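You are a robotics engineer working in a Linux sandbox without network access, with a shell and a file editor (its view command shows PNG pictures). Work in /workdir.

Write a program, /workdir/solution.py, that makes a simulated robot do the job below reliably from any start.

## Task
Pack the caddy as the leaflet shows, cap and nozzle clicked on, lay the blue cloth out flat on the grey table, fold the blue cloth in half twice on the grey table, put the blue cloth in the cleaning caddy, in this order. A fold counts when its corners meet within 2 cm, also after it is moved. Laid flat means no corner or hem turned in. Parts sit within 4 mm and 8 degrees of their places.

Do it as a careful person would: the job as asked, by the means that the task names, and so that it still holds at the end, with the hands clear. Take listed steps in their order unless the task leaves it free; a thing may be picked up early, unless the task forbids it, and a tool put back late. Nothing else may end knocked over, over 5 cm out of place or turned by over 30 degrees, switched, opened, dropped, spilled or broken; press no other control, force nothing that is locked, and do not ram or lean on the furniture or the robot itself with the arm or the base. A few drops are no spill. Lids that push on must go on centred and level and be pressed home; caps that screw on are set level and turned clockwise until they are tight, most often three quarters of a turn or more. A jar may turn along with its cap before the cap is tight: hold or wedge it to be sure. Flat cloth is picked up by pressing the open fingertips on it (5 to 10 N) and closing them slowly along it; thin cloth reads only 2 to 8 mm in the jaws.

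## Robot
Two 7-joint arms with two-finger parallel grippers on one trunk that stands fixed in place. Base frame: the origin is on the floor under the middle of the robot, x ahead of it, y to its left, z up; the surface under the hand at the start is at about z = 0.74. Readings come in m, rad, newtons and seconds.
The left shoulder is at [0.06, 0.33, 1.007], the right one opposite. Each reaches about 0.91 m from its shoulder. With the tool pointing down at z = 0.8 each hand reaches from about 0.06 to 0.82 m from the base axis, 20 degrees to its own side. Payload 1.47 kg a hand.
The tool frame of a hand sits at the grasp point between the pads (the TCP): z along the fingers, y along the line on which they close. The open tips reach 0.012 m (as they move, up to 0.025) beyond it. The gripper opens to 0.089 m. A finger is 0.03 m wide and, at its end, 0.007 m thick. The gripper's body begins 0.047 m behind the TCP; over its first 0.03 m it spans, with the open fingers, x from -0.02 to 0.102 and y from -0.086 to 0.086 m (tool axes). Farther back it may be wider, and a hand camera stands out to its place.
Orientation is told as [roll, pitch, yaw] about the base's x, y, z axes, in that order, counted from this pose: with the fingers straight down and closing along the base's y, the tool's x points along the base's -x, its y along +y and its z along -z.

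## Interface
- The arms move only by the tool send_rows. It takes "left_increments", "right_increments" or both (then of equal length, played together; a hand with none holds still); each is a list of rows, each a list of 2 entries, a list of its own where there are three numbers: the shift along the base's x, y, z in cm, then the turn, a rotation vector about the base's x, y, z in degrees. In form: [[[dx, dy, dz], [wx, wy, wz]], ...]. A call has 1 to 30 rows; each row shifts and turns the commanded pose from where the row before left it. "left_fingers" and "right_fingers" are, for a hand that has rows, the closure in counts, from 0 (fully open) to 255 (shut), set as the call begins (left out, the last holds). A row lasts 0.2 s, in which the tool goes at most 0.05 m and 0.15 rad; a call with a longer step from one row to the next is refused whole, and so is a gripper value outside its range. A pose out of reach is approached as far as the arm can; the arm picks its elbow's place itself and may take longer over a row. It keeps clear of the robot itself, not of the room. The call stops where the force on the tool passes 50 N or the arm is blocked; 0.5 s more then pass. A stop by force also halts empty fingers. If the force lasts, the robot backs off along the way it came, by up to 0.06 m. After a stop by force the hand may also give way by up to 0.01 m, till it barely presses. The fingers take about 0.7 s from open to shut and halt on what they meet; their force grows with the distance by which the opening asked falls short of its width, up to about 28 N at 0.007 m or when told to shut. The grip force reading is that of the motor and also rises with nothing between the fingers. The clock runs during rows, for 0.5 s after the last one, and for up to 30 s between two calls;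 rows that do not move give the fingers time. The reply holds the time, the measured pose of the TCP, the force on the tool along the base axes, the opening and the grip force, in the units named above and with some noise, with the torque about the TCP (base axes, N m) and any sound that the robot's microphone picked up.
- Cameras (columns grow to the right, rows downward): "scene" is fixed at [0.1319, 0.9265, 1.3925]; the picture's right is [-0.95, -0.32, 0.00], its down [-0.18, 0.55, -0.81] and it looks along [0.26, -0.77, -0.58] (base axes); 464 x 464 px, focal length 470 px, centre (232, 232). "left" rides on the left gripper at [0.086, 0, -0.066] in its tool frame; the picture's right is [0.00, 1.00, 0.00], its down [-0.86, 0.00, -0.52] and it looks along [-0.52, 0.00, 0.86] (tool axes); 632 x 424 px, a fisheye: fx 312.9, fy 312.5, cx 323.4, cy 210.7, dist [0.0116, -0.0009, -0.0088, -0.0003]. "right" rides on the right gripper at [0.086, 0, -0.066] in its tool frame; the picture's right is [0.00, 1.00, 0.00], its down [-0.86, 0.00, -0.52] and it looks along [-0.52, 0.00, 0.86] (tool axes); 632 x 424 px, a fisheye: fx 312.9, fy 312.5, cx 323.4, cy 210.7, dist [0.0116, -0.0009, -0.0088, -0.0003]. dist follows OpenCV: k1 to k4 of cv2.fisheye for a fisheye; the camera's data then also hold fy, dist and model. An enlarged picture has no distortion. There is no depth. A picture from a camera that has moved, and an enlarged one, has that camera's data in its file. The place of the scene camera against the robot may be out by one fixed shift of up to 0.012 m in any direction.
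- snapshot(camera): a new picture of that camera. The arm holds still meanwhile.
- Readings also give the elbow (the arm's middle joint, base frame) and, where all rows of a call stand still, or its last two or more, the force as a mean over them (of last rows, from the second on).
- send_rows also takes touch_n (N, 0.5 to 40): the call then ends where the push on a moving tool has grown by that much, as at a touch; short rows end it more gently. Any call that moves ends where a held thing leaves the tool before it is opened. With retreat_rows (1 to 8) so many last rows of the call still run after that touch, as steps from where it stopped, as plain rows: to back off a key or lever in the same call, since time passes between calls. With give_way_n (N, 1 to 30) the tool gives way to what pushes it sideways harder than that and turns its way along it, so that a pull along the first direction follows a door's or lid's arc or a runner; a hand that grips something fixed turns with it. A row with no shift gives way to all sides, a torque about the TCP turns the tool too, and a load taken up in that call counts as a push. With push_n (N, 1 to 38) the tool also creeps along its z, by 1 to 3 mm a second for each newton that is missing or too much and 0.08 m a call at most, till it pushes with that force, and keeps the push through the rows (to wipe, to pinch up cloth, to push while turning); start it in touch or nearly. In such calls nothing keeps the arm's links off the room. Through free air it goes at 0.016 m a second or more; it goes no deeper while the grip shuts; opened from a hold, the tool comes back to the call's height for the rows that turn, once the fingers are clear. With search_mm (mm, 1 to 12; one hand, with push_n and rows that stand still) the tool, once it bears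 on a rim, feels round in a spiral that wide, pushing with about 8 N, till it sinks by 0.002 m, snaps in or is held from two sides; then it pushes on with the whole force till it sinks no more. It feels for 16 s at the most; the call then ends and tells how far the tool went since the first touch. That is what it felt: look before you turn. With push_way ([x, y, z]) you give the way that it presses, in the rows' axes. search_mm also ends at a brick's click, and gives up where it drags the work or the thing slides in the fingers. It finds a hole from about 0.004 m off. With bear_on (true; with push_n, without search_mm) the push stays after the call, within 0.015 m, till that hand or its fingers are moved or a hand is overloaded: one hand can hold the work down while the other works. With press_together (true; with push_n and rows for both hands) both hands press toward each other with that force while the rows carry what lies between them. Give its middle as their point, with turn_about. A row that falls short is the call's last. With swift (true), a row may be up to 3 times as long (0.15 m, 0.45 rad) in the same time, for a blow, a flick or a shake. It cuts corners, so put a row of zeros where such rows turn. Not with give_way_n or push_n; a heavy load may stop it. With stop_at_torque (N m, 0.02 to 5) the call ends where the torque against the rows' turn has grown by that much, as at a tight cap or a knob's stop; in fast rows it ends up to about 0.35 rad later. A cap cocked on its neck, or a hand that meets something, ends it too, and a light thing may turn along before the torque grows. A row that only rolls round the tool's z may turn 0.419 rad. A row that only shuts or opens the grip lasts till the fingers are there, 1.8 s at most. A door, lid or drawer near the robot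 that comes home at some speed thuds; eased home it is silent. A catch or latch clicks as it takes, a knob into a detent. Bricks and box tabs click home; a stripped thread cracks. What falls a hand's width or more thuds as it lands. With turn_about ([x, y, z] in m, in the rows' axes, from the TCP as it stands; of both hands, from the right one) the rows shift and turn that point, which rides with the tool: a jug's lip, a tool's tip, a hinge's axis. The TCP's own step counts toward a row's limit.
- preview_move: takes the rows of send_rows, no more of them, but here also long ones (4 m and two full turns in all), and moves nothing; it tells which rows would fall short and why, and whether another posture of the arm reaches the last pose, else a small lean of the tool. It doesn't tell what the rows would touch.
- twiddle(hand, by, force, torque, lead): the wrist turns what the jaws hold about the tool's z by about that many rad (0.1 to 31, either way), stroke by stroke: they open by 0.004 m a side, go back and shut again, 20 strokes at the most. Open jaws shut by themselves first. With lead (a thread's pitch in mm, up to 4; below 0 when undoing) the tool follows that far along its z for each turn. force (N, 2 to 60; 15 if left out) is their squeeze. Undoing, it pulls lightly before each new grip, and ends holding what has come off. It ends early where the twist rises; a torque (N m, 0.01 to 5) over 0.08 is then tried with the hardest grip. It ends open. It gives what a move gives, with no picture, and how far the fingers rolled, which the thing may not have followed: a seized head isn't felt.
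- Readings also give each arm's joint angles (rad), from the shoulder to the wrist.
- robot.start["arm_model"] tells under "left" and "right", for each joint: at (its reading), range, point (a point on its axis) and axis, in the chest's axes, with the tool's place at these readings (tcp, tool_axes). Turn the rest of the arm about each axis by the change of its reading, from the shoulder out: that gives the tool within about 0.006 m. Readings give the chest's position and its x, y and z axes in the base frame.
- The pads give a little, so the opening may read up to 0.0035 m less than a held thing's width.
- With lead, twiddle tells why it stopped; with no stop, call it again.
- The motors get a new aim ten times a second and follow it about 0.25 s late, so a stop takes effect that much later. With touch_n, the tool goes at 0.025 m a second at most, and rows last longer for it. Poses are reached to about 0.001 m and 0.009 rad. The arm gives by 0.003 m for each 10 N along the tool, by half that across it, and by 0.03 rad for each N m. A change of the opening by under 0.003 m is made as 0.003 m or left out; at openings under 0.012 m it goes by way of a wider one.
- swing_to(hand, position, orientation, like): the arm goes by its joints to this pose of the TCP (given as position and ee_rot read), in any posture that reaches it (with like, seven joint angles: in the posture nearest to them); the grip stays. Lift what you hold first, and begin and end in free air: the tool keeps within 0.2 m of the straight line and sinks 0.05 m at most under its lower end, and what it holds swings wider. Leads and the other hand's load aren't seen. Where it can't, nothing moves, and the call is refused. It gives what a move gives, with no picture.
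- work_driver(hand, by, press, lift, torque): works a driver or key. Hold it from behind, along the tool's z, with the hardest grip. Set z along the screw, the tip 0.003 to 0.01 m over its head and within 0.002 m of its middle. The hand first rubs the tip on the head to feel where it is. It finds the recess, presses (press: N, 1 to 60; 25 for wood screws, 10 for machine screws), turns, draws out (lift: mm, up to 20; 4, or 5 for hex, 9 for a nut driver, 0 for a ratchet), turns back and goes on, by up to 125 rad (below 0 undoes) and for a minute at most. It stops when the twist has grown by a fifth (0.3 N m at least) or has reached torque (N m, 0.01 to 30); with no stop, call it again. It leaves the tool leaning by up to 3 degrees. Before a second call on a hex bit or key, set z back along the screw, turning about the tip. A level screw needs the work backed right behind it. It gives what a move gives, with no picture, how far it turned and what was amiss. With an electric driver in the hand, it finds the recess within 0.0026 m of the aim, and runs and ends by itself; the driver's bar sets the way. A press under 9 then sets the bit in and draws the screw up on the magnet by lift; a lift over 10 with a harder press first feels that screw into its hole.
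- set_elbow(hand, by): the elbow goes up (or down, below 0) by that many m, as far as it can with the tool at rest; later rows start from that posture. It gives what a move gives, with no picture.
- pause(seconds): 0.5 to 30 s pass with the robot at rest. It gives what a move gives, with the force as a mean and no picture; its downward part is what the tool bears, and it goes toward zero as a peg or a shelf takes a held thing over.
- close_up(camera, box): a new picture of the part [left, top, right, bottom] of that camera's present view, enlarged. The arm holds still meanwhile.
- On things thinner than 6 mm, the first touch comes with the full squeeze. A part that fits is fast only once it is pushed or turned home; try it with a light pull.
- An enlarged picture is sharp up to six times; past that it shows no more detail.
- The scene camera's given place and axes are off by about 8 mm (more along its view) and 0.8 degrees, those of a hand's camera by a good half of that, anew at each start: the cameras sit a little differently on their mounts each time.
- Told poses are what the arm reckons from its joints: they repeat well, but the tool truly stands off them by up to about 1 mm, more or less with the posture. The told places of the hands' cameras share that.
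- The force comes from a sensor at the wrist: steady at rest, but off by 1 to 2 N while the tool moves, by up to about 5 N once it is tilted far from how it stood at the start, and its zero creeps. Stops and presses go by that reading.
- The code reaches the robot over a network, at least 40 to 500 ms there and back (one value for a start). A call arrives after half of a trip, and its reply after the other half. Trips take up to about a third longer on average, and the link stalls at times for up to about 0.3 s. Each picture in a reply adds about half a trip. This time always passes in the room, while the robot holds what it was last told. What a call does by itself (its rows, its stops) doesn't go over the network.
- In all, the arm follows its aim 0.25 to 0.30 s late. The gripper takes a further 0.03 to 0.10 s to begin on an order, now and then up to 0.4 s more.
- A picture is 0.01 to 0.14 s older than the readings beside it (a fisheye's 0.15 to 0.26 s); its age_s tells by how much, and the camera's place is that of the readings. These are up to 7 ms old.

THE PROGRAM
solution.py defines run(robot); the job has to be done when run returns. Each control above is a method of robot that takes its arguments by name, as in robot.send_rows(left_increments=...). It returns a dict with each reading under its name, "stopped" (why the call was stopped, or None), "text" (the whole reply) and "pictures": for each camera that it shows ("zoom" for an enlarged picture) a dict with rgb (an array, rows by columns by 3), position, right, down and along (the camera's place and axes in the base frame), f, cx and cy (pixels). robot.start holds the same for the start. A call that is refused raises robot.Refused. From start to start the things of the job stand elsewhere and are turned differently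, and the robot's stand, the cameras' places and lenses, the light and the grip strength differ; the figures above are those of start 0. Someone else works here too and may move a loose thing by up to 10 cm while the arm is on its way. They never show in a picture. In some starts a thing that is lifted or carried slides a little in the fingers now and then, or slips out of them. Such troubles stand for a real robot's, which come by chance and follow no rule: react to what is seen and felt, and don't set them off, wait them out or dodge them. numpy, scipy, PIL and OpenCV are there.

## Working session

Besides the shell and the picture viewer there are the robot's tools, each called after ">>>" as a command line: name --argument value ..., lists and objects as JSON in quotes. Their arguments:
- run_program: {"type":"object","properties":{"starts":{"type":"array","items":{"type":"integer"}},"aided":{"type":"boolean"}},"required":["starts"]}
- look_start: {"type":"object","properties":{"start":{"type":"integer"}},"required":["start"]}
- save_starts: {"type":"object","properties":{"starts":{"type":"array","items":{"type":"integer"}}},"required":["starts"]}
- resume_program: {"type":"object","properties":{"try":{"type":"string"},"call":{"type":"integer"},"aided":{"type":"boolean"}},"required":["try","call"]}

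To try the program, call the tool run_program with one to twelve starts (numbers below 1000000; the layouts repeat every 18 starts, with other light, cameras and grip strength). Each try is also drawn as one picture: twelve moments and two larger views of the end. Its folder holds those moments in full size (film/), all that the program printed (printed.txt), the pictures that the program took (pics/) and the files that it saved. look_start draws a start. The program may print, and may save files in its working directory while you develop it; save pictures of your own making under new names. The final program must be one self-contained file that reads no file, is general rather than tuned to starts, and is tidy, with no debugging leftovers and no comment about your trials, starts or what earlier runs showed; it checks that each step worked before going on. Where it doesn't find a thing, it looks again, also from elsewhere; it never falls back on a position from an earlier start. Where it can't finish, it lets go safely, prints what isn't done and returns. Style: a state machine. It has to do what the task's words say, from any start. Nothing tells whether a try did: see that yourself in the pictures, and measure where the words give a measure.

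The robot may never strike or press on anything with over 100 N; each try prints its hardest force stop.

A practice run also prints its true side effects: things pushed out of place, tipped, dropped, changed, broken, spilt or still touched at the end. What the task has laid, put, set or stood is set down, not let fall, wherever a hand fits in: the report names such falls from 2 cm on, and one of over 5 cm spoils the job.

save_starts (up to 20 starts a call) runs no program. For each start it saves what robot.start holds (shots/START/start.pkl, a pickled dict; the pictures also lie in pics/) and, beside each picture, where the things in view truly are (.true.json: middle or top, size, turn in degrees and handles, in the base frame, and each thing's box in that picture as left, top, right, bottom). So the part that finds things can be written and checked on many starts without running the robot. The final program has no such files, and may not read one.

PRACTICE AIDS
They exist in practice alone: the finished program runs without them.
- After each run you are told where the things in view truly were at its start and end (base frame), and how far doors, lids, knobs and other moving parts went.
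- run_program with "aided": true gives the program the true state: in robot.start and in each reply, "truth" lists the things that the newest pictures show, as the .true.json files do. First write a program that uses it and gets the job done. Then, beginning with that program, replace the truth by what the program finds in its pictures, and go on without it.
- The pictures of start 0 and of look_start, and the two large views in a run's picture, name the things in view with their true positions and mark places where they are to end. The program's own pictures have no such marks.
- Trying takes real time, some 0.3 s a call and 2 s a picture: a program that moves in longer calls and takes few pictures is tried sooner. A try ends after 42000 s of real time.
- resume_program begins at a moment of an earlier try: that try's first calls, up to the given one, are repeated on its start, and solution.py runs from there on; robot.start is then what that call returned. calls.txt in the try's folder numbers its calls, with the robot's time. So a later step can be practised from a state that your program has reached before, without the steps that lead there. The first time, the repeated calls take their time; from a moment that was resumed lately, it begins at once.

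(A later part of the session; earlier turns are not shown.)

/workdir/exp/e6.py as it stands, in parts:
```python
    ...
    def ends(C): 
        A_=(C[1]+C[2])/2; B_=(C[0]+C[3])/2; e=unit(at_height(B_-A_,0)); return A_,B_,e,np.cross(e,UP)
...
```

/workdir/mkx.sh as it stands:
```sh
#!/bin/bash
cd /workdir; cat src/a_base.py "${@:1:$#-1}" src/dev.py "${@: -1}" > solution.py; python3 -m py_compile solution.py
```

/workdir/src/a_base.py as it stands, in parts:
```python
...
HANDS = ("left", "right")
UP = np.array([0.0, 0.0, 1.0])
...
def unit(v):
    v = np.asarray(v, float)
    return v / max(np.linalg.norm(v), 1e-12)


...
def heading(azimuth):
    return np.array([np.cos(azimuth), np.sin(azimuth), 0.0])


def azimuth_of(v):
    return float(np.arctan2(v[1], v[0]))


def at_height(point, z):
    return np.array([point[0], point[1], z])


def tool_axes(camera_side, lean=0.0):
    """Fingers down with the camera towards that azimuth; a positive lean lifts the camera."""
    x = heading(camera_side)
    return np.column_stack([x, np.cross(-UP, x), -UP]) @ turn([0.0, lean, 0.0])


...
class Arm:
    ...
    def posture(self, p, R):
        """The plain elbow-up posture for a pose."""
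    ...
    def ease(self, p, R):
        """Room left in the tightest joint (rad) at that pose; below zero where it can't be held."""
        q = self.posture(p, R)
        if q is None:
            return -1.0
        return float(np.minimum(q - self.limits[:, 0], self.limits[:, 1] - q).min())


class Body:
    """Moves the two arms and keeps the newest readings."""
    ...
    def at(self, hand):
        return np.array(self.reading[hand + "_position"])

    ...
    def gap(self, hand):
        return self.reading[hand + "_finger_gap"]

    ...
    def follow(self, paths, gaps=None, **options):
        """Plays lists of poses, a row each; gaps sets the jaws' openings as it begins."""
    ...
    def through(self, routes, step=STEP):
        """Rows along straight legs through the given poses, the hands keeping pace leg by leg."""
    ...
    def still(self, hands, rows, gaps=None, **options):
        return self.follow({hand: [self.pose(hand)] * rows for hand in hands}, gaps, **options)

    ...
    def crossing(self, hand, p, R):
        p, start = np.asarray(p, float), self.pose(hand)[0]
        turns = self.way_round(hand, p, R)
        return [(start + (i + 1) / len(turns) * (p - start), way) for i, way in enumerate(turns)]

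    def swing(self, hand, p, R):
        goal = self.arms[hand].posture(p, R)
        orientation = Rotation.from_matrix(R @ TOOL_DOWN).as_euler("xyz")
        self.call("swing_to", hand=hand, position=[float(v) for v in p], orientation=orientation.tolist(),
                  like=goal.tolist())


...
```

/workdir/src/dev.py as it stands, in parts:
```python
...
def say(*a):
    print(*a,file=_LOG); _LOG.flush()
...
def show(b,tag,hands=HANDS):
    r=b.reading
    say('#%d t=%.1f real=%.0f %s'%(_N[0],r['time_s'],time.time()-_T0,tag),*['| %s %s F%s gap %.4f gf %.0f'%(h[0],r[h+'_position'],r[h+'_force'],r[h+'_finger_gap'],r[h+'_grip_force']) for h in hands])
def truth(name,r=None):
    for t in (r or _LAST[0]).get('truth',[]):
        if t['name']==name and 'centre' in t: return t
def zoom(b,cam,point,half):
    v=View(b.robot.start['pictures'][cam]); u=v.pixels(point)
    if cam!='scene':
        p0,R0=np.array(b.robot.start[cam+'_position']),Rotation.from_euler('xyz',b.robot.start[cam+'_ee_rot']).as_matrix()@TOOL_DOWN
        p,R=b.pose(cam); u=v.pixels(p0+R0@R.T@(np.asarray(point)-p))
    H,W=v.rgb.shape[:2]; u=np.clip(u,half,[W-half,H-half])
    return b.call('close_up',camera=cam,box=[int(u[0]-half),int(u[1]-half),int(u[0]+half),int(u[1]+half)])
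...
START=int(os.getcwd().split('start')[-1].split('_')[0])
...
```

View /workdir/v/a.png

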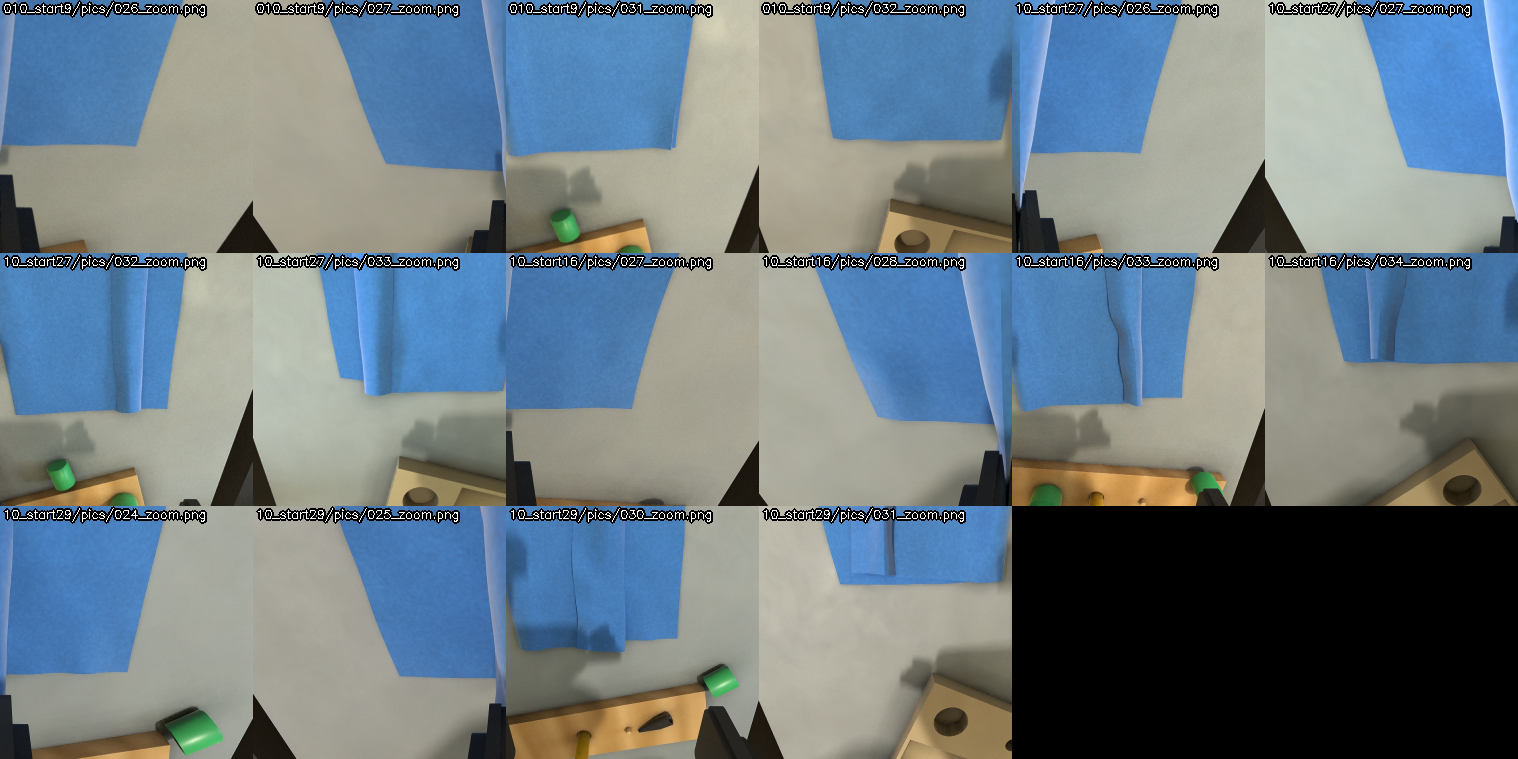

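```bash
cd /workdir
cat > exp/e7.py <<'E'
EDGE={0:(-80,-20),2:(-70,-5),3:(-60,-20),6:(-55,-10),7:(-78,-15),9:(-92,-22),10:(-105,-5),11:(-50,0),12:(-55,5),15:(-92,-25),16:(-60,5),17:(-75,-5)}
YC={0:-.08,2:.02,3:-.04,6:-.03,7:-.06,9:-.03,10:-.1,11:-.07,12:-.02,15:-.04,16:-.03,17:-.1}
VAR={7:(2,.04,1),25:(2,.04,2),9:(2,.05,2),27:(2,.05,1),16:(2,.06,2),34:(2,.06,1),
     43:(1,.02,0),45:(1,.03,0),52:(1,.04,0),15:(1,.02,1),12:(1,.03,1),63:(1,.012,0)}
def experiment(robot):
    b=Body(robot); s=START%18; method,par,opt=VAR[START]; say('layout',s,VAR[START]); gap,off=.04,.005
    SG={'left':1,'right':-1}; X=np.array([1.,0,0]); Y=np.array([0,1.,0])
    def corners(tag):
        t=truth('blue cloth'); C=np.array(t['own_corners'])
        say('   ',tag,t['own_corners'],'open',t['lies_open'],'top',t['top_z']); return C
    def go(routes,step=.048,gaps=None,**k): return b.follow(b.through(routes,step),gaps,**k)
    def pinch(hs,up=0):
        go({h:[(at_height(b.at(h),.7755+up),None)] for h in hs},0.03)
        go({h:[(at_height(b.at(h),.7675+up),None)]*3 for h in hs},push_n=7); show(b,'pressed',hs)
        b.still(hs,2,{h:0 for h in hs},push_n=7); show(b,'shut',hs)
    def rel(hs,pts,d,step=.03,gaps=None):
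        go({h:[(at_height(b.at(h)+t*d,z),None) for t,z in pts] for h in hs},step,gaps)
    def let_go(hs,d):
        go({h:[(b.at(h)+.05*d,None),(b.at(h)+.05*d+[0,0,.03],None)] for h in hs},.025,{h:.05 for h in hs})
    for h,y in(('left',.17),('right',-.22)): b.swing(h,np.array([.42,y,1.0]),tool_axes(0))
    IN={'left':tool_axes(-np.pi/2),'right':tool_axes(np.pi/2)}
    a3,a2=np.radians(EDGE[s]); R={'left':tool_axes(a3),'right':tool_axes(a2)}
    hs=HANDS; C=np.array(truth('blue cloth',robot.start)['own_corners'])
    for g,f in((.04,.005),(.05,.01),(.06,.01)):
        inn=g/2-f
        P={'left':C[3]+.018*heading(a3)+inn*heading(a3-np.pi/2),'right':C[2]+.018*heading(a2)+inn*heading(a2+np.pi/2)}
        go({h:b.crossing(h,at_height(P[h],.83),R[h]) for h in hs},gaps={h:g for h in hs})
        pinch(hs); hs=[h for h in hs if b.gap(h)<.0005]
        if not hs: break
        go({h:[(b.at(h)+[0,0,.04],None)] for h in hs},gaps={h:.03 for h in hs}); C=corners('retry')
    yc=YC[s]
    go({h:[(b.at(h)+[0,0,.05],None),([.34,yc+SG[h]*.135,1.12],IN[h])] for h in HANDS},gaps={h:0 for h in HANDS}); show(b,'lifted')
    go({h:[([.34,yc+SG[h]*.175,1.12],None)] for h in HANDS},touch_n=2); show(b,'stretched'); corners('hang')
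    if min(b.gap(h) for h in HANDS)<0.0003: return
    w=(b.at('left')[1]-b.at('right')[1])/2-.002; xf=.595
    go({h:[([x,yc+SG[h]*w,z],None) for x,z in [(.23,1.12),(.24,1.085),(.29,1.045),(xf-.04,.82),(xf,.804)]] for h in HANDS},.035)
    let_go(HANDS,X)
    C=corners('FLAT'); say('sides',[round(float(np.linalg.norm(C[i]-C[(i+1)%4])),3) for i in range(4)])
    a=.042; inn=gap/2-off; shut={h:0 for h in HANDS}
    def lay_fold(d,z0,ends):
        # hanging -> bottom half along d, then back
        rel(HANDS,[(0,1.118),(.01,1.085),(.06,1.045),(.20,.915),(.16,.885),(.12,z0+(.085 if opt else .068))],d,.03); show(b,'over'); C=corners('over')
        mid=ends(C); now=(b.at('left')+b.at('right'))/2; t=(mid-now)@d+a; side=at_height(mid-now-((mid-now)@d)*d,0)
        return t,side,C
    if method==1:
        e=unit(at_height(C[1]-C[0],0)); n=np.cross(UP,e)
        P={'left':C[0]+.018*e+inn*n,'right':C[1]-.018*e+inn*n}; R={'left':tool_axes(azimuth_of(e)),'right':tool_axes(azimuth_of(-e))}
        go({h:[(at_height(P[h],.82),R[h])] for h in HANDS},gaps={h:gap for h in HANDS}); pinch(HANDS); corners('pinched')
        w=np.linalg.norm(b.at('left')-b.at('right'))/2; grip=(b.at('left')+b.at('right'))/2-(C[0]+C[1])/2
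        go({h:[(b.at(h)+[0,0,.03],None),([.34,yc+SG[h]*w,1.0],IN[h]),([.27,yc+SG[h]*w,1.125],None)] for h in HANDS},.04,shut); corners('hang')
        t,side,C=lay_fold(X,.77,lambda C:(C[2]+C[3])/2)
        e2=unit(at_height(C[2]-C[3],0)); o=np.cross(e2,UP); mid=(C[2]+C[3])/2
        A={h:mid-SG[h]*w*e2-a*o for h in HANDS}
        go({h:[(at_height(A[h]-(.004 if opt else .012)*o,.77+par+.015),None),(at_height(A[h],.77+par),None)] for h in HANDS},.02); show(b,'down'); corners('held')
        let_go(HANDS,o); pairs=((0,3),(1,2))
    else:
        L,Rr=(C[0]+C[3])/2,(C[1]+C[2])/2; e=unit(at_height(Rr-L,0))
        P={'left':L+.018*e,'right':Rr-.018*e}; R={'left':tool_axes(azimuth_of(e)),'right':tool_axes(azimuth_of(-e))}
        go({h:[(at_height(P[h],.82),R[h])] for h in HANDS},gaps={h:par for h in HANDS}); pinch(HANDS); corners('pinched')
        w=np.linalg.norm(b.at('left')-b.at('right'))/2
        go({h:[(at_height(b.at(h),.94),None),([.27,yc+SG[h]*w,.945],IN[h])] for h in HANDS},.03,shut); show(b,'hang'); corners('hang'); zoom(b,'scene',b.at('left')-[0,0,.08],70)
        rel(HANDS,[(.01,.925),(.03,.905),(.16,.80),(.18,.79)],X,.025); show(b,'down'); corners('held')
        let_go(HANDS,X)
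    go({h:[([.38,yc+SG[h]*.19,.93],None)] for h in HANDS},gaps={h:.085 for h in HANDS})
    for h,i in zip(HANDS,(0,1)): zoom(b,h,[.36,yc+SG[h]*.14,.74],130)
    C=corners('FOLD1'); say('miss1',C[3]-C[0],C[2]-C[1])
    A_=(C[1]+C[2])/2; B_=(C[0]+C[3])/2; e=unit(at_height(B_-A_,0)); n=np.cross(e,UP); hs=HANDS
    R={'left':tool_axes(azimuth_of(n)),'right':tool_axes(azimuth_of(-n))}
    def both(P,g):
        go({h:b.crossing(h,at_height(P[h],.90)+([.03,.12,0] if h=='left' else [0,-.03,0]),R[h]) for h in HANDS},gaps={h:g for h in HANDS})
        go({h:[(at_height(P[h],.84),None),(at_height(P[h],.80),None)] for h in HANDS})
    if method==1:
        E=B_+e*abs((C[0]-C[3])@e)/2; E=E+n*abs((C[0]-C[3])@n)/2
        P={'right':E+.018*n-inn*e,'left':E+.138*n-inn*e}; both(P,gap); pinch(HANDS,.003); C=corners('pinched')
        sh=((C[0]+C[3])/2-b.at('right'))@n
        go({h:[(b.at(h)+[0,0,.03],None),(at_height(b.at(h)-.06*e,1.0),None),(at_height(b.at(h)-.03*e,1.125),None)] for h in HANDS},.04,shut); corners('hang'); zoom(b,'scene',b.at('left')-[0,0,.17],110)
        t,side,C=lay_fold(-e,.778,lambda C:(C[1]+C[2])/2)
        Q=(C[1]+C[2])/2-a*e-sh*n; A={h:Q+b.at(h)-b.at('right') for h in HANDS}
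        go({h:[(at_height(A[h]-(.004 if opt else .012)*e,.778+par+.015),None),(at_height(A[h],.778+par),None)] for h in HANDS},.02); show(b,'down'); corners('held')
        let_go(HANDS,e)
    else:
        M=(A_+B_)/2
        if opt==2: both({'right':M+.018*n,'left':M+.140*n},par)
        else:
            hs=['right']; go({'left':[([.42,.33,1.02],None)],'right':b.crossing('right',at_height(M+.08*n,.83),R['left'])},gaps={'right':par})
        pinch(hs,.003); corners('pinched')
        rel(hs,[(0,.94),(.14,.945)],e,.03,{h:0 for h in hs}); show(b,'hang',hs); corners('hang'); zoom(b,'scene',b.at('right')-[0,0,.08],70)
        rel(hs,[(.01,.925),(.03,.905),(.16,.805),(.18,.795)],-e,.025); show(b,'down',hs); corners('held')
        let_go(hs,-e)
    go({'left':[(b.at('left')+[.02,.04,.12],None),([.42,.33,1.02],None)],'right':[(b.at('right')+[0,-.02,.12],None)]},gaps={h:.085 for h in HANDS})
    c=np.array(truth('blue cloth')['centre']); h='right'
    go({h:b.crossing(h,at_height(c-.12*n,.93),tool_axes(azimuth_of(n)))}); zoom(b,h,c,150)
    C=corners('FOLD2'); say('spread2',round(max(np.linalg.norm((p-q)[:2]) for p in C for q in C),4),'centre',c-C.mean(0))
    g=.05; o=-e; edge=c-.082*e
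    cad=np.array(truth('cleaning caddy',robot.start)['centre']); tray=np.array([t for t in robot.start['truth'] if t['name']=='cleaning caddy' and 'top' in t][0]['top'])
    holes=unit(at_height(cad-tray,0)); P=edge-(g/2-.008)*o
    best=None
    for side in(1,-1):
        cam=side*np.cross(o,UP); d=side*np.cross(UP,-holes)
        R0,R1=tool_axes(azimuth_of(cam)),tool_axes(azimuth_of(-holes)); arm=b.arms['right']
        score=min(arm.ease(at_height(P,.77),R0),arm.ease(at_height(tray-.16*d,.93),R1),arm.ease(at_height(tray+.1*d,.8),R1))
        q0,q1=arm.posture(at_height(P,.9),R0),arm.posture(at_height(tray,.9),R1)
        if score>0: score=min(score,.3)-.05*abs(q0[6]-q1[6])+1
        if best is None or score>best[0]: best=(score,R0,R1,d)
    score,R0,R1,d=best; say('entry',d,score)
    go({h:b.crossing(h,at_height(P,.85),R0)},gaps={h:g}); go({h:[(at_height(P,.81),None)]}); pinch([h],.006); corners('pinched')
    go({h:[(b.at(h)+[0,0,.03],None),(b.at(h)-.07*o+[0,0,.13],None),(b.at(h)-.07*o+[0,0,.25],None)]},.03,{h:0}); show(b,'up',[h]); corners('up')
    zoom(b,'scene',b.at(h)-[0,0,.08],70)
    go({h:b.crossing(h,at_height(tray-.16*d,1.01),R1)},.035)
    go({h:[(at_height(tray-.16*d,.93),None),(at_height(tray-.09*d,.905),None),(at_height(tray+.03*d,.82),None),(at_height(tray+.045*d,.80),None)]},.025); show(b,'in',[h]); corners('in')
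    go({h:[(b.at(h)+.03*d,None),(b.at(h)+.035*d+[0,0,.04],None),(b.at(h)+[0,0,.16],None)]},.025,{h:.05})
    go({h:[(at_height(tray+.1*holes,.96),None)]},gaps={h:.088}); zoom(b,h,tray,170)
    C=corners('END'); say('spread3',round(max(np.linalg.norm((p-q)[:2]) for p in C for q in C),4),'centre',np.array(truth('blue cloth')['centre'])-tray)
E
./mkx.sh exp/e7.py; cat > summ.sh <<'E'
#!/bin/bash
# summ.sh run starts...
r=$1; shift
for s in "$@"; do echo -n "$s: "; grep -h -E "layout|shut|FLAT|FOLD|END|miss|spread|STOP|TEXT|Error" runs/${r}_start$s/log.txt | grep -v "changed by" | sed -E 's/\| ([lr]) \[[^]]*\] F\[[^]]*\]/\1/g; s/real=[0-9]+ //; s/#[0-9]+ t=[0-9.]+ shut//; s/gap 0.0//g; s/ gf /\//g; s/0\././g' | sed -E 's/(FLAT|FOLD1|FOLD2|END) \[.*\]\]/\1/' | cut -c1-90 | tr '\n' ';' | tr -s ' '; echo; done
E
chmod +x summ.sh
```

```text
(no output)
```

>>> run_program --starts '[7,25,9,27,16,34,43,45,52,15,12,63]' --aided true

```text
start 7: the program ran to its end; ended at 112 s after 44 calls; force stops 0; side effects: none; picture: runs/011_start7/film.png
truly, at the start (base frame, m): cleaning caddy middle [0.426, -0.499, 0.755], turned 35.0 degrees; screen spray middle [0.435, 0.359, 0.811], turned 170.0 degrees; keyboard brush middle [0.53, 0.314, 0.802], turned -101.0 degrees; air blower middle [0.678, 0.253, 0.805], turned 65.0 degrees; spray cap middle [0.376, 0.33, 0.773], turned -13.0 degrees; blower nozzle middle [0.601, 0.265, 0.764], turned 72.0 degrees; blue cloth middle [0.484, -0.026, 0.759], its own corners [[0.514, 0.082, 0.741], [0.456, -0.024, 0.741], [0.409, -0.156, 0.741], [0.592, 0.017, 0.744]], 27% lying open; grey table top [0.595, -0.085, 0.74], turned 90.0 degrees; cleaning caddy top [0.447, -0.529, 0.745], turned 35.0 degrees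; parts board middle [0.53, 0.314, 0.753], turned -101.0 degrees; teal t-shirt middle [0.813, -0.485, 0.776], its own corners (two of the hem, then the upper outer ends) [[0.734, -0.49, 0.745], [0.806, -0.482, 0.745], [0.863, -0.584, 0.745], [0.758, -0.409, 0.745]], the middle of its top edge [0.897, -0.508, 0.749], 20% lying open; returns basket middle [0.81, -0.495, 0.76], turned -90.0 degrees
truly, at the end (base frame, m): cleaning caddy middle [0.426, -0.499, 0.755], turned 35.0 degrees; screen spray middle [0.435, 0.359, 0.811], turned 170.0 degrees; keyboard brush middle [0.53, 0.314, 0.802], turned -101.0 degrees; air blower middle [0.678, 0.253, 0.805], turned 65.0 degrees; spray cap middle [0.376, 0.33, 0.773], turned -13.0 degrees; blower nozzle middle [0.601, 0.265, 0.764], turned 72.0 degrees; blue cloth middle [0.484, -0.509, 0.762], its own corners [[0.469, -0.445, 0.769], [0.546, -0.497, 0.746], [0.557, -0.424, 0.758], [0.614, -0.469, 0.741]], 26% lying open; grey table top [0.595, -0.085, 0.74], turned 90.0 degrees; cleaning caddy top [0.447, -0.529, 0.745], turned 35.0 degrees; parts board middle [0.53, 0.314, 0.753], turned -101.0 degrees

start 25: the program ran to its end; ended at 104 s after 45 calls; force stops 0; side effects: none; picture: runs/011_start25/film.png
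truly, at the start (base frame, m): cleaning caddy middle [0.426, -0.499, 0.755], turned 35.0 degrees; screen spray middle [0.435, 0.359, 0.811], turned 170.0 degrees; keyboard brush middle [0.53, 0.314, 0.802], turned -101.0 degrees; air blower middle [0.678, 0.253, 0.805], turned 65.0 degrees; spray cap middle [0.376, 0.33, 0.773], turned -13.0 degrees; blower nozzle middle [0.601, 0.265, 0.764], turned 72.0 degrees; blue cloth middle [0.484, -0.026, 0.759], its own corners [[0.514, 0.082, 0.741], [0.456, -0.024, 0.741], [0.409, -0.156, 0.741], [0.592, 0.017, 0.744]], 27% lying open; grey table top [0.595, -0.085, 0.74], turned 90.0 degrees; cleaning caddy top [0.447, -0.529, 0.745], turned 35.0 degrees; parts board middle [0.53, 0.314, 0.753], turned -101.0 degrees
truly, at the end (base frame, m): cleaning caddy middle [0.426, -0.499, 0.755], turned 35.0 degrees; screen spray middle [0.435, 0.359, 0.811], turned 170.0 degrees; keyboard brush middle [0.53, 0.314, 0.802], turned -101.0 degrees; air blower middle [0.678, 0.253, 0.805], turned 65.0 degrees; spray cap middle [0.376, 0.33, 0.773], turned -13.0 degrees; blower nozzle middle [0.601, 0.265, 0.764], turned 72.0 degrees; blue cloth middle [0.512, -0.508, 0.764], its own corners [[0.454, -0.388, 0.77], [0.556, -0.424, 0.749], [0.67, -0.532, 0.741], [0.548, -0.427, 0.741]], 30% lying open; grey table top [0.595, -0.085, 0.74], turned 90.0 degrees; cleaning caddy top [0.447, -0.529, 0.745], turned 35.0 degrees; parts board middle [0.53, 0.314, 0.753], turned -101.0 degrees

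start 9: the program ran to its end; ended at 105 s after 45 calls; force stops 0; side effects: none; picture: runs/011_start9/film.png
truly, at the start (base frame, m): cleaning caddy middle [0.485, -0.422, 0.755], turned 75.0 degrees; screen spray middle [0.331, 0.294, 0.811], turned 116.0 degrees; keyboard brush middle [0.457, 0.334, 0.802], turned -73.0 degrees; air blower middle [0.541, 0.243, 0.766], turned 60.0 degrees; spray cap middle [0.413, 0.25, 0.754], turned -163.0 degrees; blower nozzle middle [0.553, 0.427, 0.754], turned 178.0 degrees; blue cloth middle [0.418, 0.067, 0.762], its own corners [[0.452, 0.169, 0.741], [0.358, 0.083, 0.741], [0.358, -0.044, 0.741], [0.514, 0.126, 0.742]], 25% lying open; grey table top [0.595, -0.035, 0.74], turned 90.0 degrees; cleaning caddy top [0.52, -0.432, 0.745], turned 75.0 degrees; parts board middle [0.457, 0.334, 0.753], turned -73.0 degrees
truly, at the end (base frame, m): cleaning caddy middle [0.485, -0.422, 0.755], turned 75.0 degrees; screen spray middle [0.331, 0.294, 0.811], turned 116.0 degrees; keyboard brush middle [0.457, 0.334, 0.802], turned -73.0 degrees; air blower middle [0.541, 0.243, 0.766], turned 60.0 degrees; spray cap middle [0.413, 0.25, 0.754], turned -163.0 degrees; blower nozzle middle [0.553, 0.427, 0.754], turned 178.0 degrees; blue cloth middle [0.545, -0.404, 0.757], its own corners [[0.503, -0.334, 0.755], [0.52, -0.289, 0.776], [0.568, -0.289, 0.777], [0.63, -0.321, 0.78]], 27% lying open; grey table top [0.595, -0.035, 0.74], turned 90.0 degrees; cleaning caddy top [0.52, -0.432, 0.745], turned 75.0 degrees; parts board middle [0.457, 0.334, 0.753], turned -73.0 degrees; teal t-shirt middle [0.813, -0.435, 0.776], its own corners (two of the hem, then the upper outer ends) [[0.734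, -0.44, 0.745], [0.806, -0.432, 0.745], [0.863, -0.534, 0.745], [0.758, -0.359, 0.745]], the middle of its top edge [0.897, -0.458, 0.749], 20% lying open; returns basket middle [0.81, -0.445, 0.76], turned -90.0 degrees
truly, parts that move: cardboard file first side turns from 90 (shut) to 0 (open) degrees: -0 at the start, -0 to -0 on the way, -0 at the end; cardboard file second side turns from 90 (shut) to 0 (open) degrees: -0 at the start, -0 to -0 on the way, -0 at the end

start 27: the program ran to its end; ended at 111 s after 44 calls; force stops 0; side effects: none; picture: runs/011_start27/film.png
truly, at the start (base frame, m): cleaning caddy middle [0.485, -0.422, 0.755], turned 75.0 degrees; screen spray middle [0.331, 0.294, 0.811], turned 116.0 degrees; keyboard brush middle [0.457, 0.334, 0.802], turned -73.0 degrees; air blower middle [0.541, 0.243, 0.766], turned 60.0 degrees; spray cap middle [0.413, 0.25, 0.754], turned -163.0 degrees; blower nozzle middle [0.553, 0.427, 0.754], turned 178.0 degrees; blue cloth middle [0.418, 0.067, 0.762], its own corners [[0.452, 0.169, 0.741], [0.358, 0.083, 0.741], [0.358, -0.044, 0.741], [0.514, 0.126, 0.742]], 25% lying open; grey table top [0.595, -0.035, 0.74], turned 90.0 degrees; cleaning caddy top [0.52, -0.432, 0.745], turned 75.0 degrees; parts board middle [0.457, 0.334, 0.753], turned -73.0 degrees
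truly, at the end (base frame, m): cleaning caddy middle [0.485, -0.422, 0.755], turned 75.0 degrees; screen spray middle [0.331, 0.294, 0.811], turned 116.0 degrees; keyboard brush middle [0.457, 0.334, 0.802], turned -73.0 degrees; air blower middle [0.541, 0.243, 0.766], turned 60.0 degrees; spray cap middle [0.413, 0.25, 0.754], turned -163.0 degrees; blower nozzle middle [0.553, 0.427, 0.754], turned 178.0 degrees; blue cloth middle [0.542, -0.371, 0.763], its own corners [[0.45, -0.341, 0.746], [0.494, -0.285, 0.768], [0.555, -0.296, 0.741], [0.549, -0.267, 0.749]], 30% lying open; grey table top [0.595, -0.035, 0.74], turned 90.0 degrees; cleaning caddy top [0.52, -0.432, 0.745], turned 75.0 degrees; parts board middle [0.457, 0.334, 0.753], turned -73.0 degrees; teal t-shirt middle [0.813, -0.435, 0.776], its own corners (two of the hem, then the upper outer ends) [[0.734, -0.44, 0.745], [0.806, -0.432, 0.745], [0.863, -0.534, 0.745], [0.758, -0.359, 0.745]], the middle of its top edge [0.897, -0.458, 0.749], 20% lying open; returns basket middle [0.81, -0.445, 0.76], turned -90.0 degrees

start 16: the program ran to its end; ended at 105 s after 45 calls; force stops 0; side effects: none; picture: runs/011_start16/film.png
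truly, at the start (base frame, m): cleaning caddy middle [0.446, -0.447, 0.755], turned 39.0 degrees; screen spray middle [0.449, 0.298, 0.811], turned -95.0 degrees; keyboard brush middle [0.387, 0.304, 0.802], turned -95.0 degrees; air blower middle [0.244, 0.428, 0.766], turned -8.0 degrees; spray cap middle [0.255, 0.278, 0.773], turned 152.0 degrees; blower nozzle middle [0.344, 0.345, 0.764], turned 89.0 degrees; blue cloth middle [0.454, -0.088, 0.761], its own corners [[0.472, 0.016, 0.741], [0.422, -0.083, 0.741], [0.406, -0.22, 0.741], [0.557, -0.029, 0.742]], 27% lying open; grey table top [0.595, -0.085, 0.74], turned 90.0 degrees; cleaning caddy top [0.469, -0.476, 0.745], turned 39.0 degrees; parts board middle [0.387, 0.304, 0.753], turned -95.0 degrees; teal t-shirt middle [0.813, -0.486, 0.776], its own corners (two of the hem, then the upper outer ends) [[0.734, -0.49, 0.745], [0.806, -0.482, 0.745], [0.862, -0.584, 0.745], [0.758, -0.409, 0.745]], the middle of its top edge [0.897, -0.509, 0.749], 20% lying open
truly, at the end (base frame, m): cleaning caddy middle [0.446, -0.447, 0.755], turned 39.0 degrees; screen spray middle [0.449, 0.298, 0.811], turned -95.0 degrees; keyboard brush middle [0.387, 0.304, 0.802], turned -95.0 degrees; air blower middle [0.244, 0.428, 0.766], turned -8.0 degrees; spray cap middle [0.255, 0.278, 0.773], turned 152.0 degrees; blower nozzle middle [0.344, 0.345, 0.764], turned 89.0 degrees; blue cloth middle [0.525, -0.45, 0.762], its own corners [[0.551, -0.387, 0.78], [0.513, -0.362, 0.769], [0.575, -0.335, 0.755], [0.647, -0.42, 0.741]], 29% lying open; grey table top [0.595, -0.085, 0.74], turned 90.0 degrees; cleaning caddy top [0.469, -0.476, 0.745], turned 39.0 degrees; parts board middle [0.387, 0.304, 0.753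], turned -95.0 degrees
truly, parts that move: cardboard file low outer wall turns from 90 (shut) to 0 (open) degrees: 0 at the start, 0 to 0 on the way, 0 at the end

start 34: the program ran to its end; ended at 101 s after 44 calls; force stops 0; side effects: none; picture: runs/011_start34/film.png
truly, at the start (base frame, m): cleaning caddy middle [0.447, -0.447, 0.755], turned 39.0 degrees; screen spray middle [0.449, 0.298, 0.811], turned -95.0 degrees; keyboard brush middle [0.387, 0.304, 0.802], turned -95.0 degrees; air blower middle [0.243, 0.428, 0.766], turned -8.0 degrees; spray cap middle [0.255, 0.278, 0.773], turned 152.0 degrees; blower nozzle middle [0.344, 0.345, 0.764], turned 89.0 degrees; blue cloth middle [0.454, -0.088, 0.761], its own corners [[0.472, 0.016, 0.741], [0.422, -0.083, 0.741], [0.406, -0.22, 0.741], [0.557, -0.029, 0.742]], 27% lying open; grey table top [0.595, -0.085, 0.74], turned 90.0 degrees; cleaning caddy top [0.469, -0.475, 0.745], turned 39.0 degrees; parts board middle [0.387, 0.304, 0.753], turned -95.0 degrees
truly, at the end (base frame, m): cleaning caddy middle [0.447, -0.447, 0.755], turned 39.0 degrees; screen spray middle [0.449, 0.298, 0.811], turned -95.0 degrees; keyboard brush middle [0.387, 0.304, 0.802], turned -95.0 degrees; air blower middle [0.243, 0.428, 0.766], turned -8.0 degrees; spray cap middle [0.255, 0.278, 0.773], turned 152.0 degrees; blower nozzle middle [0.344, 0.345, 0.764], turned 89.0 degrees; blue cloth middle [0.475, -0.469, 0.752], its own corners [[0.455, -0.358, 0.746], [0.462, -0.361, 0.746], [0.508, -0.337, 0.754], [0.485, -0.362, 0.75]], 28% lying open; grey table top [0.595, -0.085, 0.74], turned 90.0 degrees; cleaning caddy top [0.469, -0.475, 0.745], turned 39.0 degrees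; parts board middle [0.387, 0.304, 0.753], turned -95.0 degrees

start 43: the program ran to its end; ended at 103 s after 46 calls; force stops 0; side effects: none; picture: runs/011_start43/film.png
truly, at the start (base frame, m): cleaning caddy middle [0.426, -0.499, 0.755], turned 35.0 degrees; screen spray middle [0.435, 0.359, 0.811], turned 170.0 degrees; keyboard brush middle [0.53, 0.314, 0.802], turned -101.0 degrees; air blower middle [0.678, 0.253, 0.805], turned 65.0 degrees; spray cap middle [0.376, 0.33, 0.773], turned -13.0 degrees; blower nozzle middle [0.601, 0.265, 0.764], turned 72.0 degrees; blue cloth middle [0.484, -0.026, 0.759], its own corners [[0.514, 0.082, 0.741], [0.456, -0.024, 0.741], [0.409, -0.156, 0.741], [0.592, 0.017, 0.744]], 27% lying open; grey table top [0.595, -0.085, 0.74], turned 90.0 degrees; cleaning caddy top [0.447, -0.529, 0.745], turned 35.0 degrees; parts board middle [0.53, 0.314, 0.753], turned -101.0 degrees
truly, at the end (base frame, m): cleaning caddy middle [0.426, -0.499, 0.755], turned 35.0 degrees; screen spray middle [0.435, 0.359, 0.811], turned 170.0 degrees; keyboard brush middle [0.53, 0.314, 0.802], turned -101.0 degrees; air blower middle [0.678, 0.253, 0.805], turned 65.0 degrees; spray cap middle [0.376, 0.33, 0.773], turned -13.0 degrees; blower nozzle middle [0.601, 0.265, 0.764], turned 72.0 degrees; blue cloth middle [0.519, -0.497, 0.763], its own corners [[0.463, -0.417, 0.746], [0.521, -0.43, 0.746], [0.673, -0.48, 0.743], [0.66, -0.42, 0.745]], 28% lying open; grey table top [0.595, -0.085, 0.74], turned 90.0 degrees; cleaning caddy top [0.447, -0.529, 0.745], turned 35.0 degrees; parts board middle [0.53, 0.314, 0.753], turned -101.0 degrees

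start 45: the program ran to its end; ended at 112 s after 46 calls; force stops 0; side effects: none; picture: runs/011_start45/film.png
truly, at the start (base frame, m): cleaning caddy middle [0.485, -0.422, 0.755], turned 75.0 degrees; screen spray middle [0.331, 0.294, 0.811], turned 116.0 degrees; keyboard brush middle [0.457, 0.334, 0.802], turned -73.0 degrees; air blower middle [0.541, 0.243, 0.766], turned 60.0 degrees; spray cap middle [0.413, 0.25, 0.754], turned -163.0 degrees; blower nozzle middle [0.553, 0.427, 0.754], turned 178.0 degrees; blue cloth middle [0.418, 0.067, 0.762], its own corners [[0.452, 0.169, 0.741], [0.358, 0.083, 0.741], [0.358, -0.044, 0.741], [0.514, 0.126, 0.742]], 25% lying open; grey table top [0.595, -0.035, 0.74], turned 90.0 degrees; cleaning caddy top [0.52, -0.432, 0.745], turned 75.0 degrees; parts board middle [0.457, 0.334, 0.753], turned -73.0 degrees
truly, at the end (base frame, m): cleaning caddy middle [0.485, -0.422, 0.755], turned 75.0 degrees; screen spray middle [0.331, 0.294, 0.811], turned 116.0 degrees; keyboard brush middle [0.457, 0.334, 0.802], turned -73.0 degrees; air blower middle [0.541, 0.243, 0.766], turned 60.0 degrees; spray cap middle [0.413, 0.25, 0.754], turned -163.0 degrees; blower nozzle middle [0.553, 0.427, 0.754], turned 178.0 degrees; blue cloth middle [0.519, -0.417, 0.759], its own corners [[0.444, -0.355, 0.758], [0.435, -0.314, 0.746], [0.537, -0.288, 0.749], [0.511, -0.455, 0.754]], 30% lying open; grey table top [0.595, -0.035, 0.74], turned 90.0 degrees; cleaning caddy top [0.52, -0.432, 0.745], turned 75.0 degrees; parts board middle [0.457, 0.334, 0.753], turned -73.0 degrees; teal t-shirt middle [0.813, -0.435, 0.776], its own corners (two of the hem, then the upper outer ends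) [[0.734, -0.44, 0.745], [0.806, -0.432, 0.745], [0.863, -0.534, 0.745], [0.758, -0.359, 0.745]], the middle of its top edge [0.897, -0.458, 0.749], 20% lying open; returns basket middle [0.81, -0.445, 0.76], turned -90.0 degrees

start 52: the program ran to its end; ended at 105 s after 46 calls; force stops 0; side effects: none; picture: runs/011_start52/film.png
truly, at the start (base frame, m): cleaning caddy middle [0.447, -0.447, 0.755], turned 39.0 degrees; screen spray middle [0.449, 0.298, 0.811], turned -95.0 degrees; keyboard brush middle [0.387, 0.304, 0.802], turned -95.0 degrees; air blower middle [0.243, 0.428, 0.766], turned -8.0 degrees; spray cap middle [0.255, 0.278, 0.773], turned 152.0 degrees; blower nozzle middle [0.344, 0.345, 0.764], turned 89.0 degrees; blue cloth middle [0.454, -0.088, 0.761], its own corners [[0.472, 0.016, 0.741], [0.422, -0.083, 0.741], [0.406, -0.22, 0.741], [0.557, -0.029, 0.742]], 27% lying open; grey table top [0.595, -0.085, 0.74], turned 90.0 degrees; cleaning caddy top [0.469, -0.475, 0.745], turned 39.0 degrees; parts board middle [0.387, 0.304, 0.753], turned -95.0 degrees
truly, at the end (base frame, m): cleaning caddy middle [0.447, -0.447, 0.755], turned 39.0 degrees; screen spray middle [0.449, 0.298, 0.811], turned -95.0 degrees; keyboard brush middle [0.387, 0.304, 0.802], turned -95.0 degrees; air blower middle [0.243, 0.428, 0.766], turned -8.0 degrees; spray cap middle [0.255, 0.278, 0.773], turned 152.0 degrees; blower nozzle middle [0.344, 0.345, 0.764], turned 89.0 degrees; blue cloth middle [0.476, -0.463, 0.751], its own corners [[0.417, -0.385, 0.746], [0.5, -0.326, 0.753], [0.493, -0.318, 0.749], [0.457, -0.384, 0.749]], 30% lying open; grey table top [0.595, -0.085, 0.74], turned 90.0 degrees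; cleaning caddy top [0.469, -0.475, 0.745], turned 39.0 degrees; parts board middle [0.387, 0.304, 0.753], turned -95.0 degrees

start 15: the program ran to its end; ended at 108 s after 46 calls; force stops 0; side effects: none; picture: runs/011_start15/film.png
truly, at the start (base frame, m): cleaning caddy middle [0.44, -0.427, 0.755], turned -82.0 degrees; screen spray middle [0.369, 0.281, 0.811], turned -76.0 degrees; keyboard brush middle [0.488, 0.251, 0.802], turned -96.0 degrees; air blower middle [0.643, 0.229, 0.805], turned 50.0 degrees; spray cap middle [0.438, 0.325, 0.754], turned 174.0 degrees; blower nozzle middle [0.42, 0.223, 0.764], turned -133.0 degrees; blue cloth middle [0.462, 0.008, 0.76], its own corners [[0.506, 0.095, 0.741], [0.416, 0.042, 0.741], [0.382, -0.106, 0.741], [0.585, 0.013, 0.744]], 27% lying open; grey table top [0.595, -0.085, 0.74], turned 90.0 degrees; cleaning caddy top [0.404, -0.432, 0.745], turned -82.0 degrees; parts board middle [0.488, 0.251, 0.753], turned -96.0 degrees
truly, at the end (base frame, m): cleaning caddy middle [0.44, -0.427, 0.755], turned -82.0 degrees; screen spray middle [0.369, 0.281, 0.811], turned -76.0 degrees; keyboard brush middle [0.488, 0.251, 0.802], turned -96.0 degrees; air blower middle [0.643, 0.229, 0.805], turned 50.0 degrees; spray cap middle [0.438, 0.325, 0.754], turned 174.0 degrees; blower nozzle middle [0.42, 0.223, 0.764], turned -133.0 degrees; blue cloth middle [0.394, -0.436, 0.758], its own corners [[0.444, -0.52, 0.757], [0.525, -0.479, 0.774], [0.404, -0.582, 0.748], [0.383, -0.445, 0.749]], 25% lying open; grey table top [0.595, -0.085, 0.74], turned 90.0 degrees; cleaning caddy top [0.404, -0.432, 0.745], turned -82.0 degrees; parts board middle [0.488, 0.251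, 0.753], turned -96.0 degrees; teal t-shirt middle [0.813, -0.485, 0.776], its own corners (two of the hem, then the upper outer ends) [[0.734, -0.49, 0.745], [0.806, -0.482, 0.745], [0.863, -0.584, 0.745], [0.758, -0.409, 0.745]], the middle of its top edge [0.897, -0.508, 0.749], 20% lying open; returns basket middle [0.81, -0.495, 0.76], turned -90.0 degrees
truly, parts that move: cardboard file first side turns from 90 (shut) to 0 (open) degrees: -0 at the start, -0 to -0 on the way, -0 at the end; cardboard file second side turns from 90 (shut) to 0 (open) degrees: -0 at the start, -0 to -0 on the way, -0 at the end

start 12: the program ran to its end; ended at 104 s after 46 calls; force stops 0; side effects: none; picture: runs/011_start12/film.png
truly, at the start (base frame, m): cleaning caddy middle [0.446, -0.427, 0.755], turned 46.0 degrees; screen spray middle [0.567, 0.428, 0.759], turned 169.0 degrees; keyboard brush middle [0.512, 0.303, 0.802], turned -100.0 degrees; air blower middle [0.731, 0.195, 0.766], turned 20.0 degrees; spray cap middle [0.648, 0.318, 0.773], turned -69.0 degrees; blower nozzle middle [0.424, 0.266, 0.746], turned -140.0 degrees; blue cloth middle [0.493, -0.031, 0.763], its own corners [[0.51, 0.071, 0.741], [0.452, -0.034, 0.741], [0.469, -0.177, 0.741], [0.566, 0.043, 0.747]], 26% lying open; grey table top [0.595, -0.085, 0.74], turned 90.0 degrees; cleaning caddy top [0.472, -0.452, 0.745], turned 46.0 degrees; parts board middle [0.512, 0.303, 0.753], turned -100.0 degrees
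truly, at the end (base frame, m): cleaning caddy middle [0.446, -0.427, 0.755], turned 46.0 degrees; screen spray middle [0.567, 0.428, 0.759], turned 169.0 degrees; keyboard brush middle [0.512, 0.303, 0.802], turned -100.0 degrees; air blower middle [0.731, 0.195, 0.766], turned 20.0 degrees; spray cap middle [0.648, 0.318, 0.773], turned -69.0 degrees; blower nozzle middle [0.424, 0.266, 0.746], turned -140.0 degrees; blue cloth middle [0.554, -0.365, 0.761], its own corners [[0.447, -0.439, 0.746], [0.528, -0.316, 0.767], [0.578, -0.213, 0.741], [0.609, -0.278, 0.742]], 28% lying open; grey table top [0.595, -0.085, 0.74], turned 90.0 degrees; cleaning caddy top [0.472, -0.452, 0.745], turned 46.0 degrees; parts board middle [0.512, 0.303, 0.753], turned -100.0 degrees

start 63: the program ran to its end; ended at 129 s after 46 calls; force stops 0; side effects: none; picture: runs/011_start63/film.png
truly, at the start (base frame, m): cleaning caddy middle [0.485, -0.422, 0.755], turned 75.0 degrees; screen spray middle [0.331, 0.294, 0.811], turned 116.0 degrees; keyboard brush middle [0.457, 0.334, 0.802], turned -73.0 degrees; air blower middle [0.541, 0.243, 0.766], turned 60.0 degrees; spray cap middle [0.413, 0.25, 0.754], turned -163.0 degrees; blower nozzle middle [0.553, 0.427, 0.754], turned 178.0 degrees; blue cloth middle [0.418, 0.067, 0.762], its own corners [[0.452, 0.169, 0.741], [0.358, 0.083, 0.741], [0.358, -0.044, 0.741], [0.514, 0.126, 0.742]], 25% lying open; grey table top [0.595, -0.035, 0.74], turned 90.0 degrees; cleaning caddy top [0.52, -0.432, 0.745], turned 75.0 degrees; parts board middle [0.457, 0.334, 0.753], turned -73.0 degrees
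truly, at the end (base frame, m): cleaning caddy middle [0.485, -0.422, 0.755], turned 75.0 degrees; screen spray middle [0.331, 0.294, 0.811], turned 116.0 degrees; keyboard brush middle [0.457, 0.334, 0.802], turned -73.0 degrees; air blower middle [0.541, 0.243, 0.766], turned 60.0 degrees; spray cap middle [0.413, 0.25, 0.754], turned -163.0 degrees; blower nozzle middle [0.553, 0.427, 0.754], turned 178.0 degrees; blue cloth middle [0.522, -0.44, 0.756], its own corners [[0.487, -0.36, 0.749], [0.469, -0.308, 0.747], [0.523, -0.298, 0.779], [0.507, -0.462, 0.75]], 28% lying open; grey table top [0.595, -0.035, 0.74], turned 90.0 degrees; cleaning caddy top [0.52, -0.432, 0.745], turned 75.0 degrees; parts board middle [0.457, 0.334, 0.753], turned -73.0 degrees; teal t-shirt middle [0.813, -0.435, 0.776], its own corners (two of the hem, then the upper outer ends) [[0.734, -0.44, 0.745], [0.806, -0.432, 0.745], [0.863, -0.534, 0.745], [0.758, -0.359, 0.745]], the middle of its top edge [0.897, -0.458, 0.749], 20% lying open; returns basket middle [0.81, -0.445, 0.76], turned -90.0 degrees
truly, parts that move: cardboard file first side turns from 90 (shut) to 0 (open) degrees: -0 at the start, -0 to -0 on the way, -0 at the end; cardboard file second side turns from 90 (shut) to 0 (open) degrees: -0 at the start, -0 to -0 on the way, -0 at the end
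```

```bash
cd /workdir; ./summ.sh 011 7 25 9 27 16 34 43 45 52 15 12 63
```

```text
7: layout 7 (2, .04, 1); l 029/28 r 025/28; FLAT open .98 top .748; l 029/7 r 032/4; FOLD1 open .52 top .756;miss1 [ .004 -.006 -.002] [ . -.018 -.002]; r 025/4; FOLD2 open .27 top .788;spread2 .2038 centre [ .04 -.037 .007]; r 044/6; END open .26 top .793;spread3 .147 centre [.037 .02 .017];
25: layout 7 (2, .04, 2); l 029/28 r 024/28; FLAT open .99 top .747; l 024/28 r 024/28; FOLD1 open .51 top .755;miss1 [ .006 -.006 -.002] [-.001 -.017 -.002]; l 029/6 r 031/4; FOLD2 open .31 top .789;spread2 .1657 centre [ .048 -.0537 .0113]; r 036/4; END open .3 top .795;spread3 .2596 centre [.065 .021 .019];
9: layout 9 (2, .05, 2); l 036/4 r 029/6; FLAT open .98 top .746; l 032/27 r 025/28; FOLD1 open .51 top .763;miss1 [ .001 -.009 -.002] [ .001 -.021 -.001]; l 022/28 r 040/4; FOLD2 open .32 top .786;spread2 .2059 centre [ .0335 -.046 .0102]; r 050/4; END open .27 top .788;spread3 .1277 centre [.025 .028 .012];
27: layout 9 (2, .05, 1); l 029/7 r 032/5; FLAT open .98 top .748; l 029/12 r 023/28; FOLD1 open .5 top .757;miss1 [ .003 -.006 -.002] [ .001 -.018 -.002]; r 020/27; FOLD2 open .25 top .787;spread2 .2059 centre [ .0448 -.0217 .0012]; r 036/4; END open .3 top .802;spread3 .1236 centre [.022 .061 .018];
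16: layout 16 (2, .06, 2); l 029/28 r 029/4; FLAT open .98 top .748; l 029/13 r 024/28; FOLD1 open .5 top .758;miss1 [ .013 -.007 -.001] [ .002 -.016 -.001]; l 076/8 r 076/22; FOLD2 open .27 top .766;spread2 .0573 centre [ .0815 -.066 .004 ]; r 120/25; END open .29 top .792;spread3 .146 centre [.056 .026 .017];
34: layout 16 (2, .06, 1); l 029/28 r 036/5; FLAT open .98 top .747; l 032/4 r 025/29; FOLD1 open .5 top .758;miss1 [ .008 -.008 -.001] [ .002 -.015 -.001]; r 036/9; FOLD2 open .24 top .786;spread2 .0533 centre [ .0865 -.0515 .0072]; r 032/28; END open .28 top .782;spread3 .057 centre [.006 .006 .007];
43: layout 7 (1, .02, 0); l 025/27 r 025/28; FLAT open .98 top .749; l 025/28 r 028/28; FOLD1 open .51 top .759;miss1 [-.016 . .002] [-.024 -.006 . ]; l 040/3 r 037/28; #29 send_rows TEXT left hand out of reach, approached as far as the arm can: row 12 (ro; FOLD2 open .28 top .773;spread2 .0341 centre [ .0855 -.078 .001 ]; r 124/26; END open .28 top .803;spread3 .2192 centre [.072 .032 .018];
45: layout 9 (1, .03, 0); l 032/5 r 025/28; FLAT open .97 top .747; l 025/28 r 025/28; FOLD1 open .52 top .757;miss1 [-.003 .004 -.002] [-.014 -.007 -.002]; l 067/27 r 020/28; FOLD2 open .26 top .785;spread2 .136 centre [ .0602 -.042 .0115]; r 065/12; END open .3 top .784;spread3 .169 centre [-.001 .015 .014];
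52: layout 16 (1, .04, 0); l 024/27 r 028/4; FLAT open .98 top .747; l 024/28 r 024/28; FOLD1 open .51 top .754;miss1 [.005 .001 . ] [-.008 -.002 -.002]; l 088/27 r 036/28; FOLD2 open .27 top .773;spread2 .0639 centre [ .0708 -.0478 -.0033]; r 041/27; END open .3 top .789;spread3 .1018 centre [.007 .012 .006];
15: layout 15 (1, .02, 1); l 026/28 r 029/28; FLAT open .95 top .751; l 026/28 r 026/28; FOLD1 open .5 top .759;miss1 [-.012 . .004] [-.02 .002 .002]; l 032/4 r 122/27; #29 send_rows TEXT left hand out of reach, approached as far as the arm can: row 13 (ro; FOLD2 open .29 top .787;spread2 .1477 centre [ .053 -.0638 .0065]; r 102/28; END open .25 top .794;spread3 .1589 centre [-.01 -.004 .013];
12: layout 12 (1, .03, 1); l 031/10 r 024/28; FLAT open .96 top .756; l 024/28 r 024/28; FOLD1 open .51 top .764;miss1 [ .003 -.008 -.008] [-.024 .006 .002]; l 000/22 r 024/28; FOLD2 open .24 top .784;spread2 .1143 centre [-.0015 -.0255 -.0008]; r 029/5; END open .28 top .798;spread3 .2612 centre [.082 .087 .016];
63: layout 9 (1, .012, 0); l 030/8 r 022/28; FLAT open .97 top .748; l 022/28 r 033/5; FOLD1 open .51 top .759;miss1 [-.016 .005 .007] [-.028 -.005 -.003]; l 137/28 r 019/28; FOLD2 open .27 top .783;spread2 .1686 centre [ .0565 -.057 .0082]; r 056/21; END open .28 top .789;spread3 .1648 centre [ .002 -.008 .011];
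```

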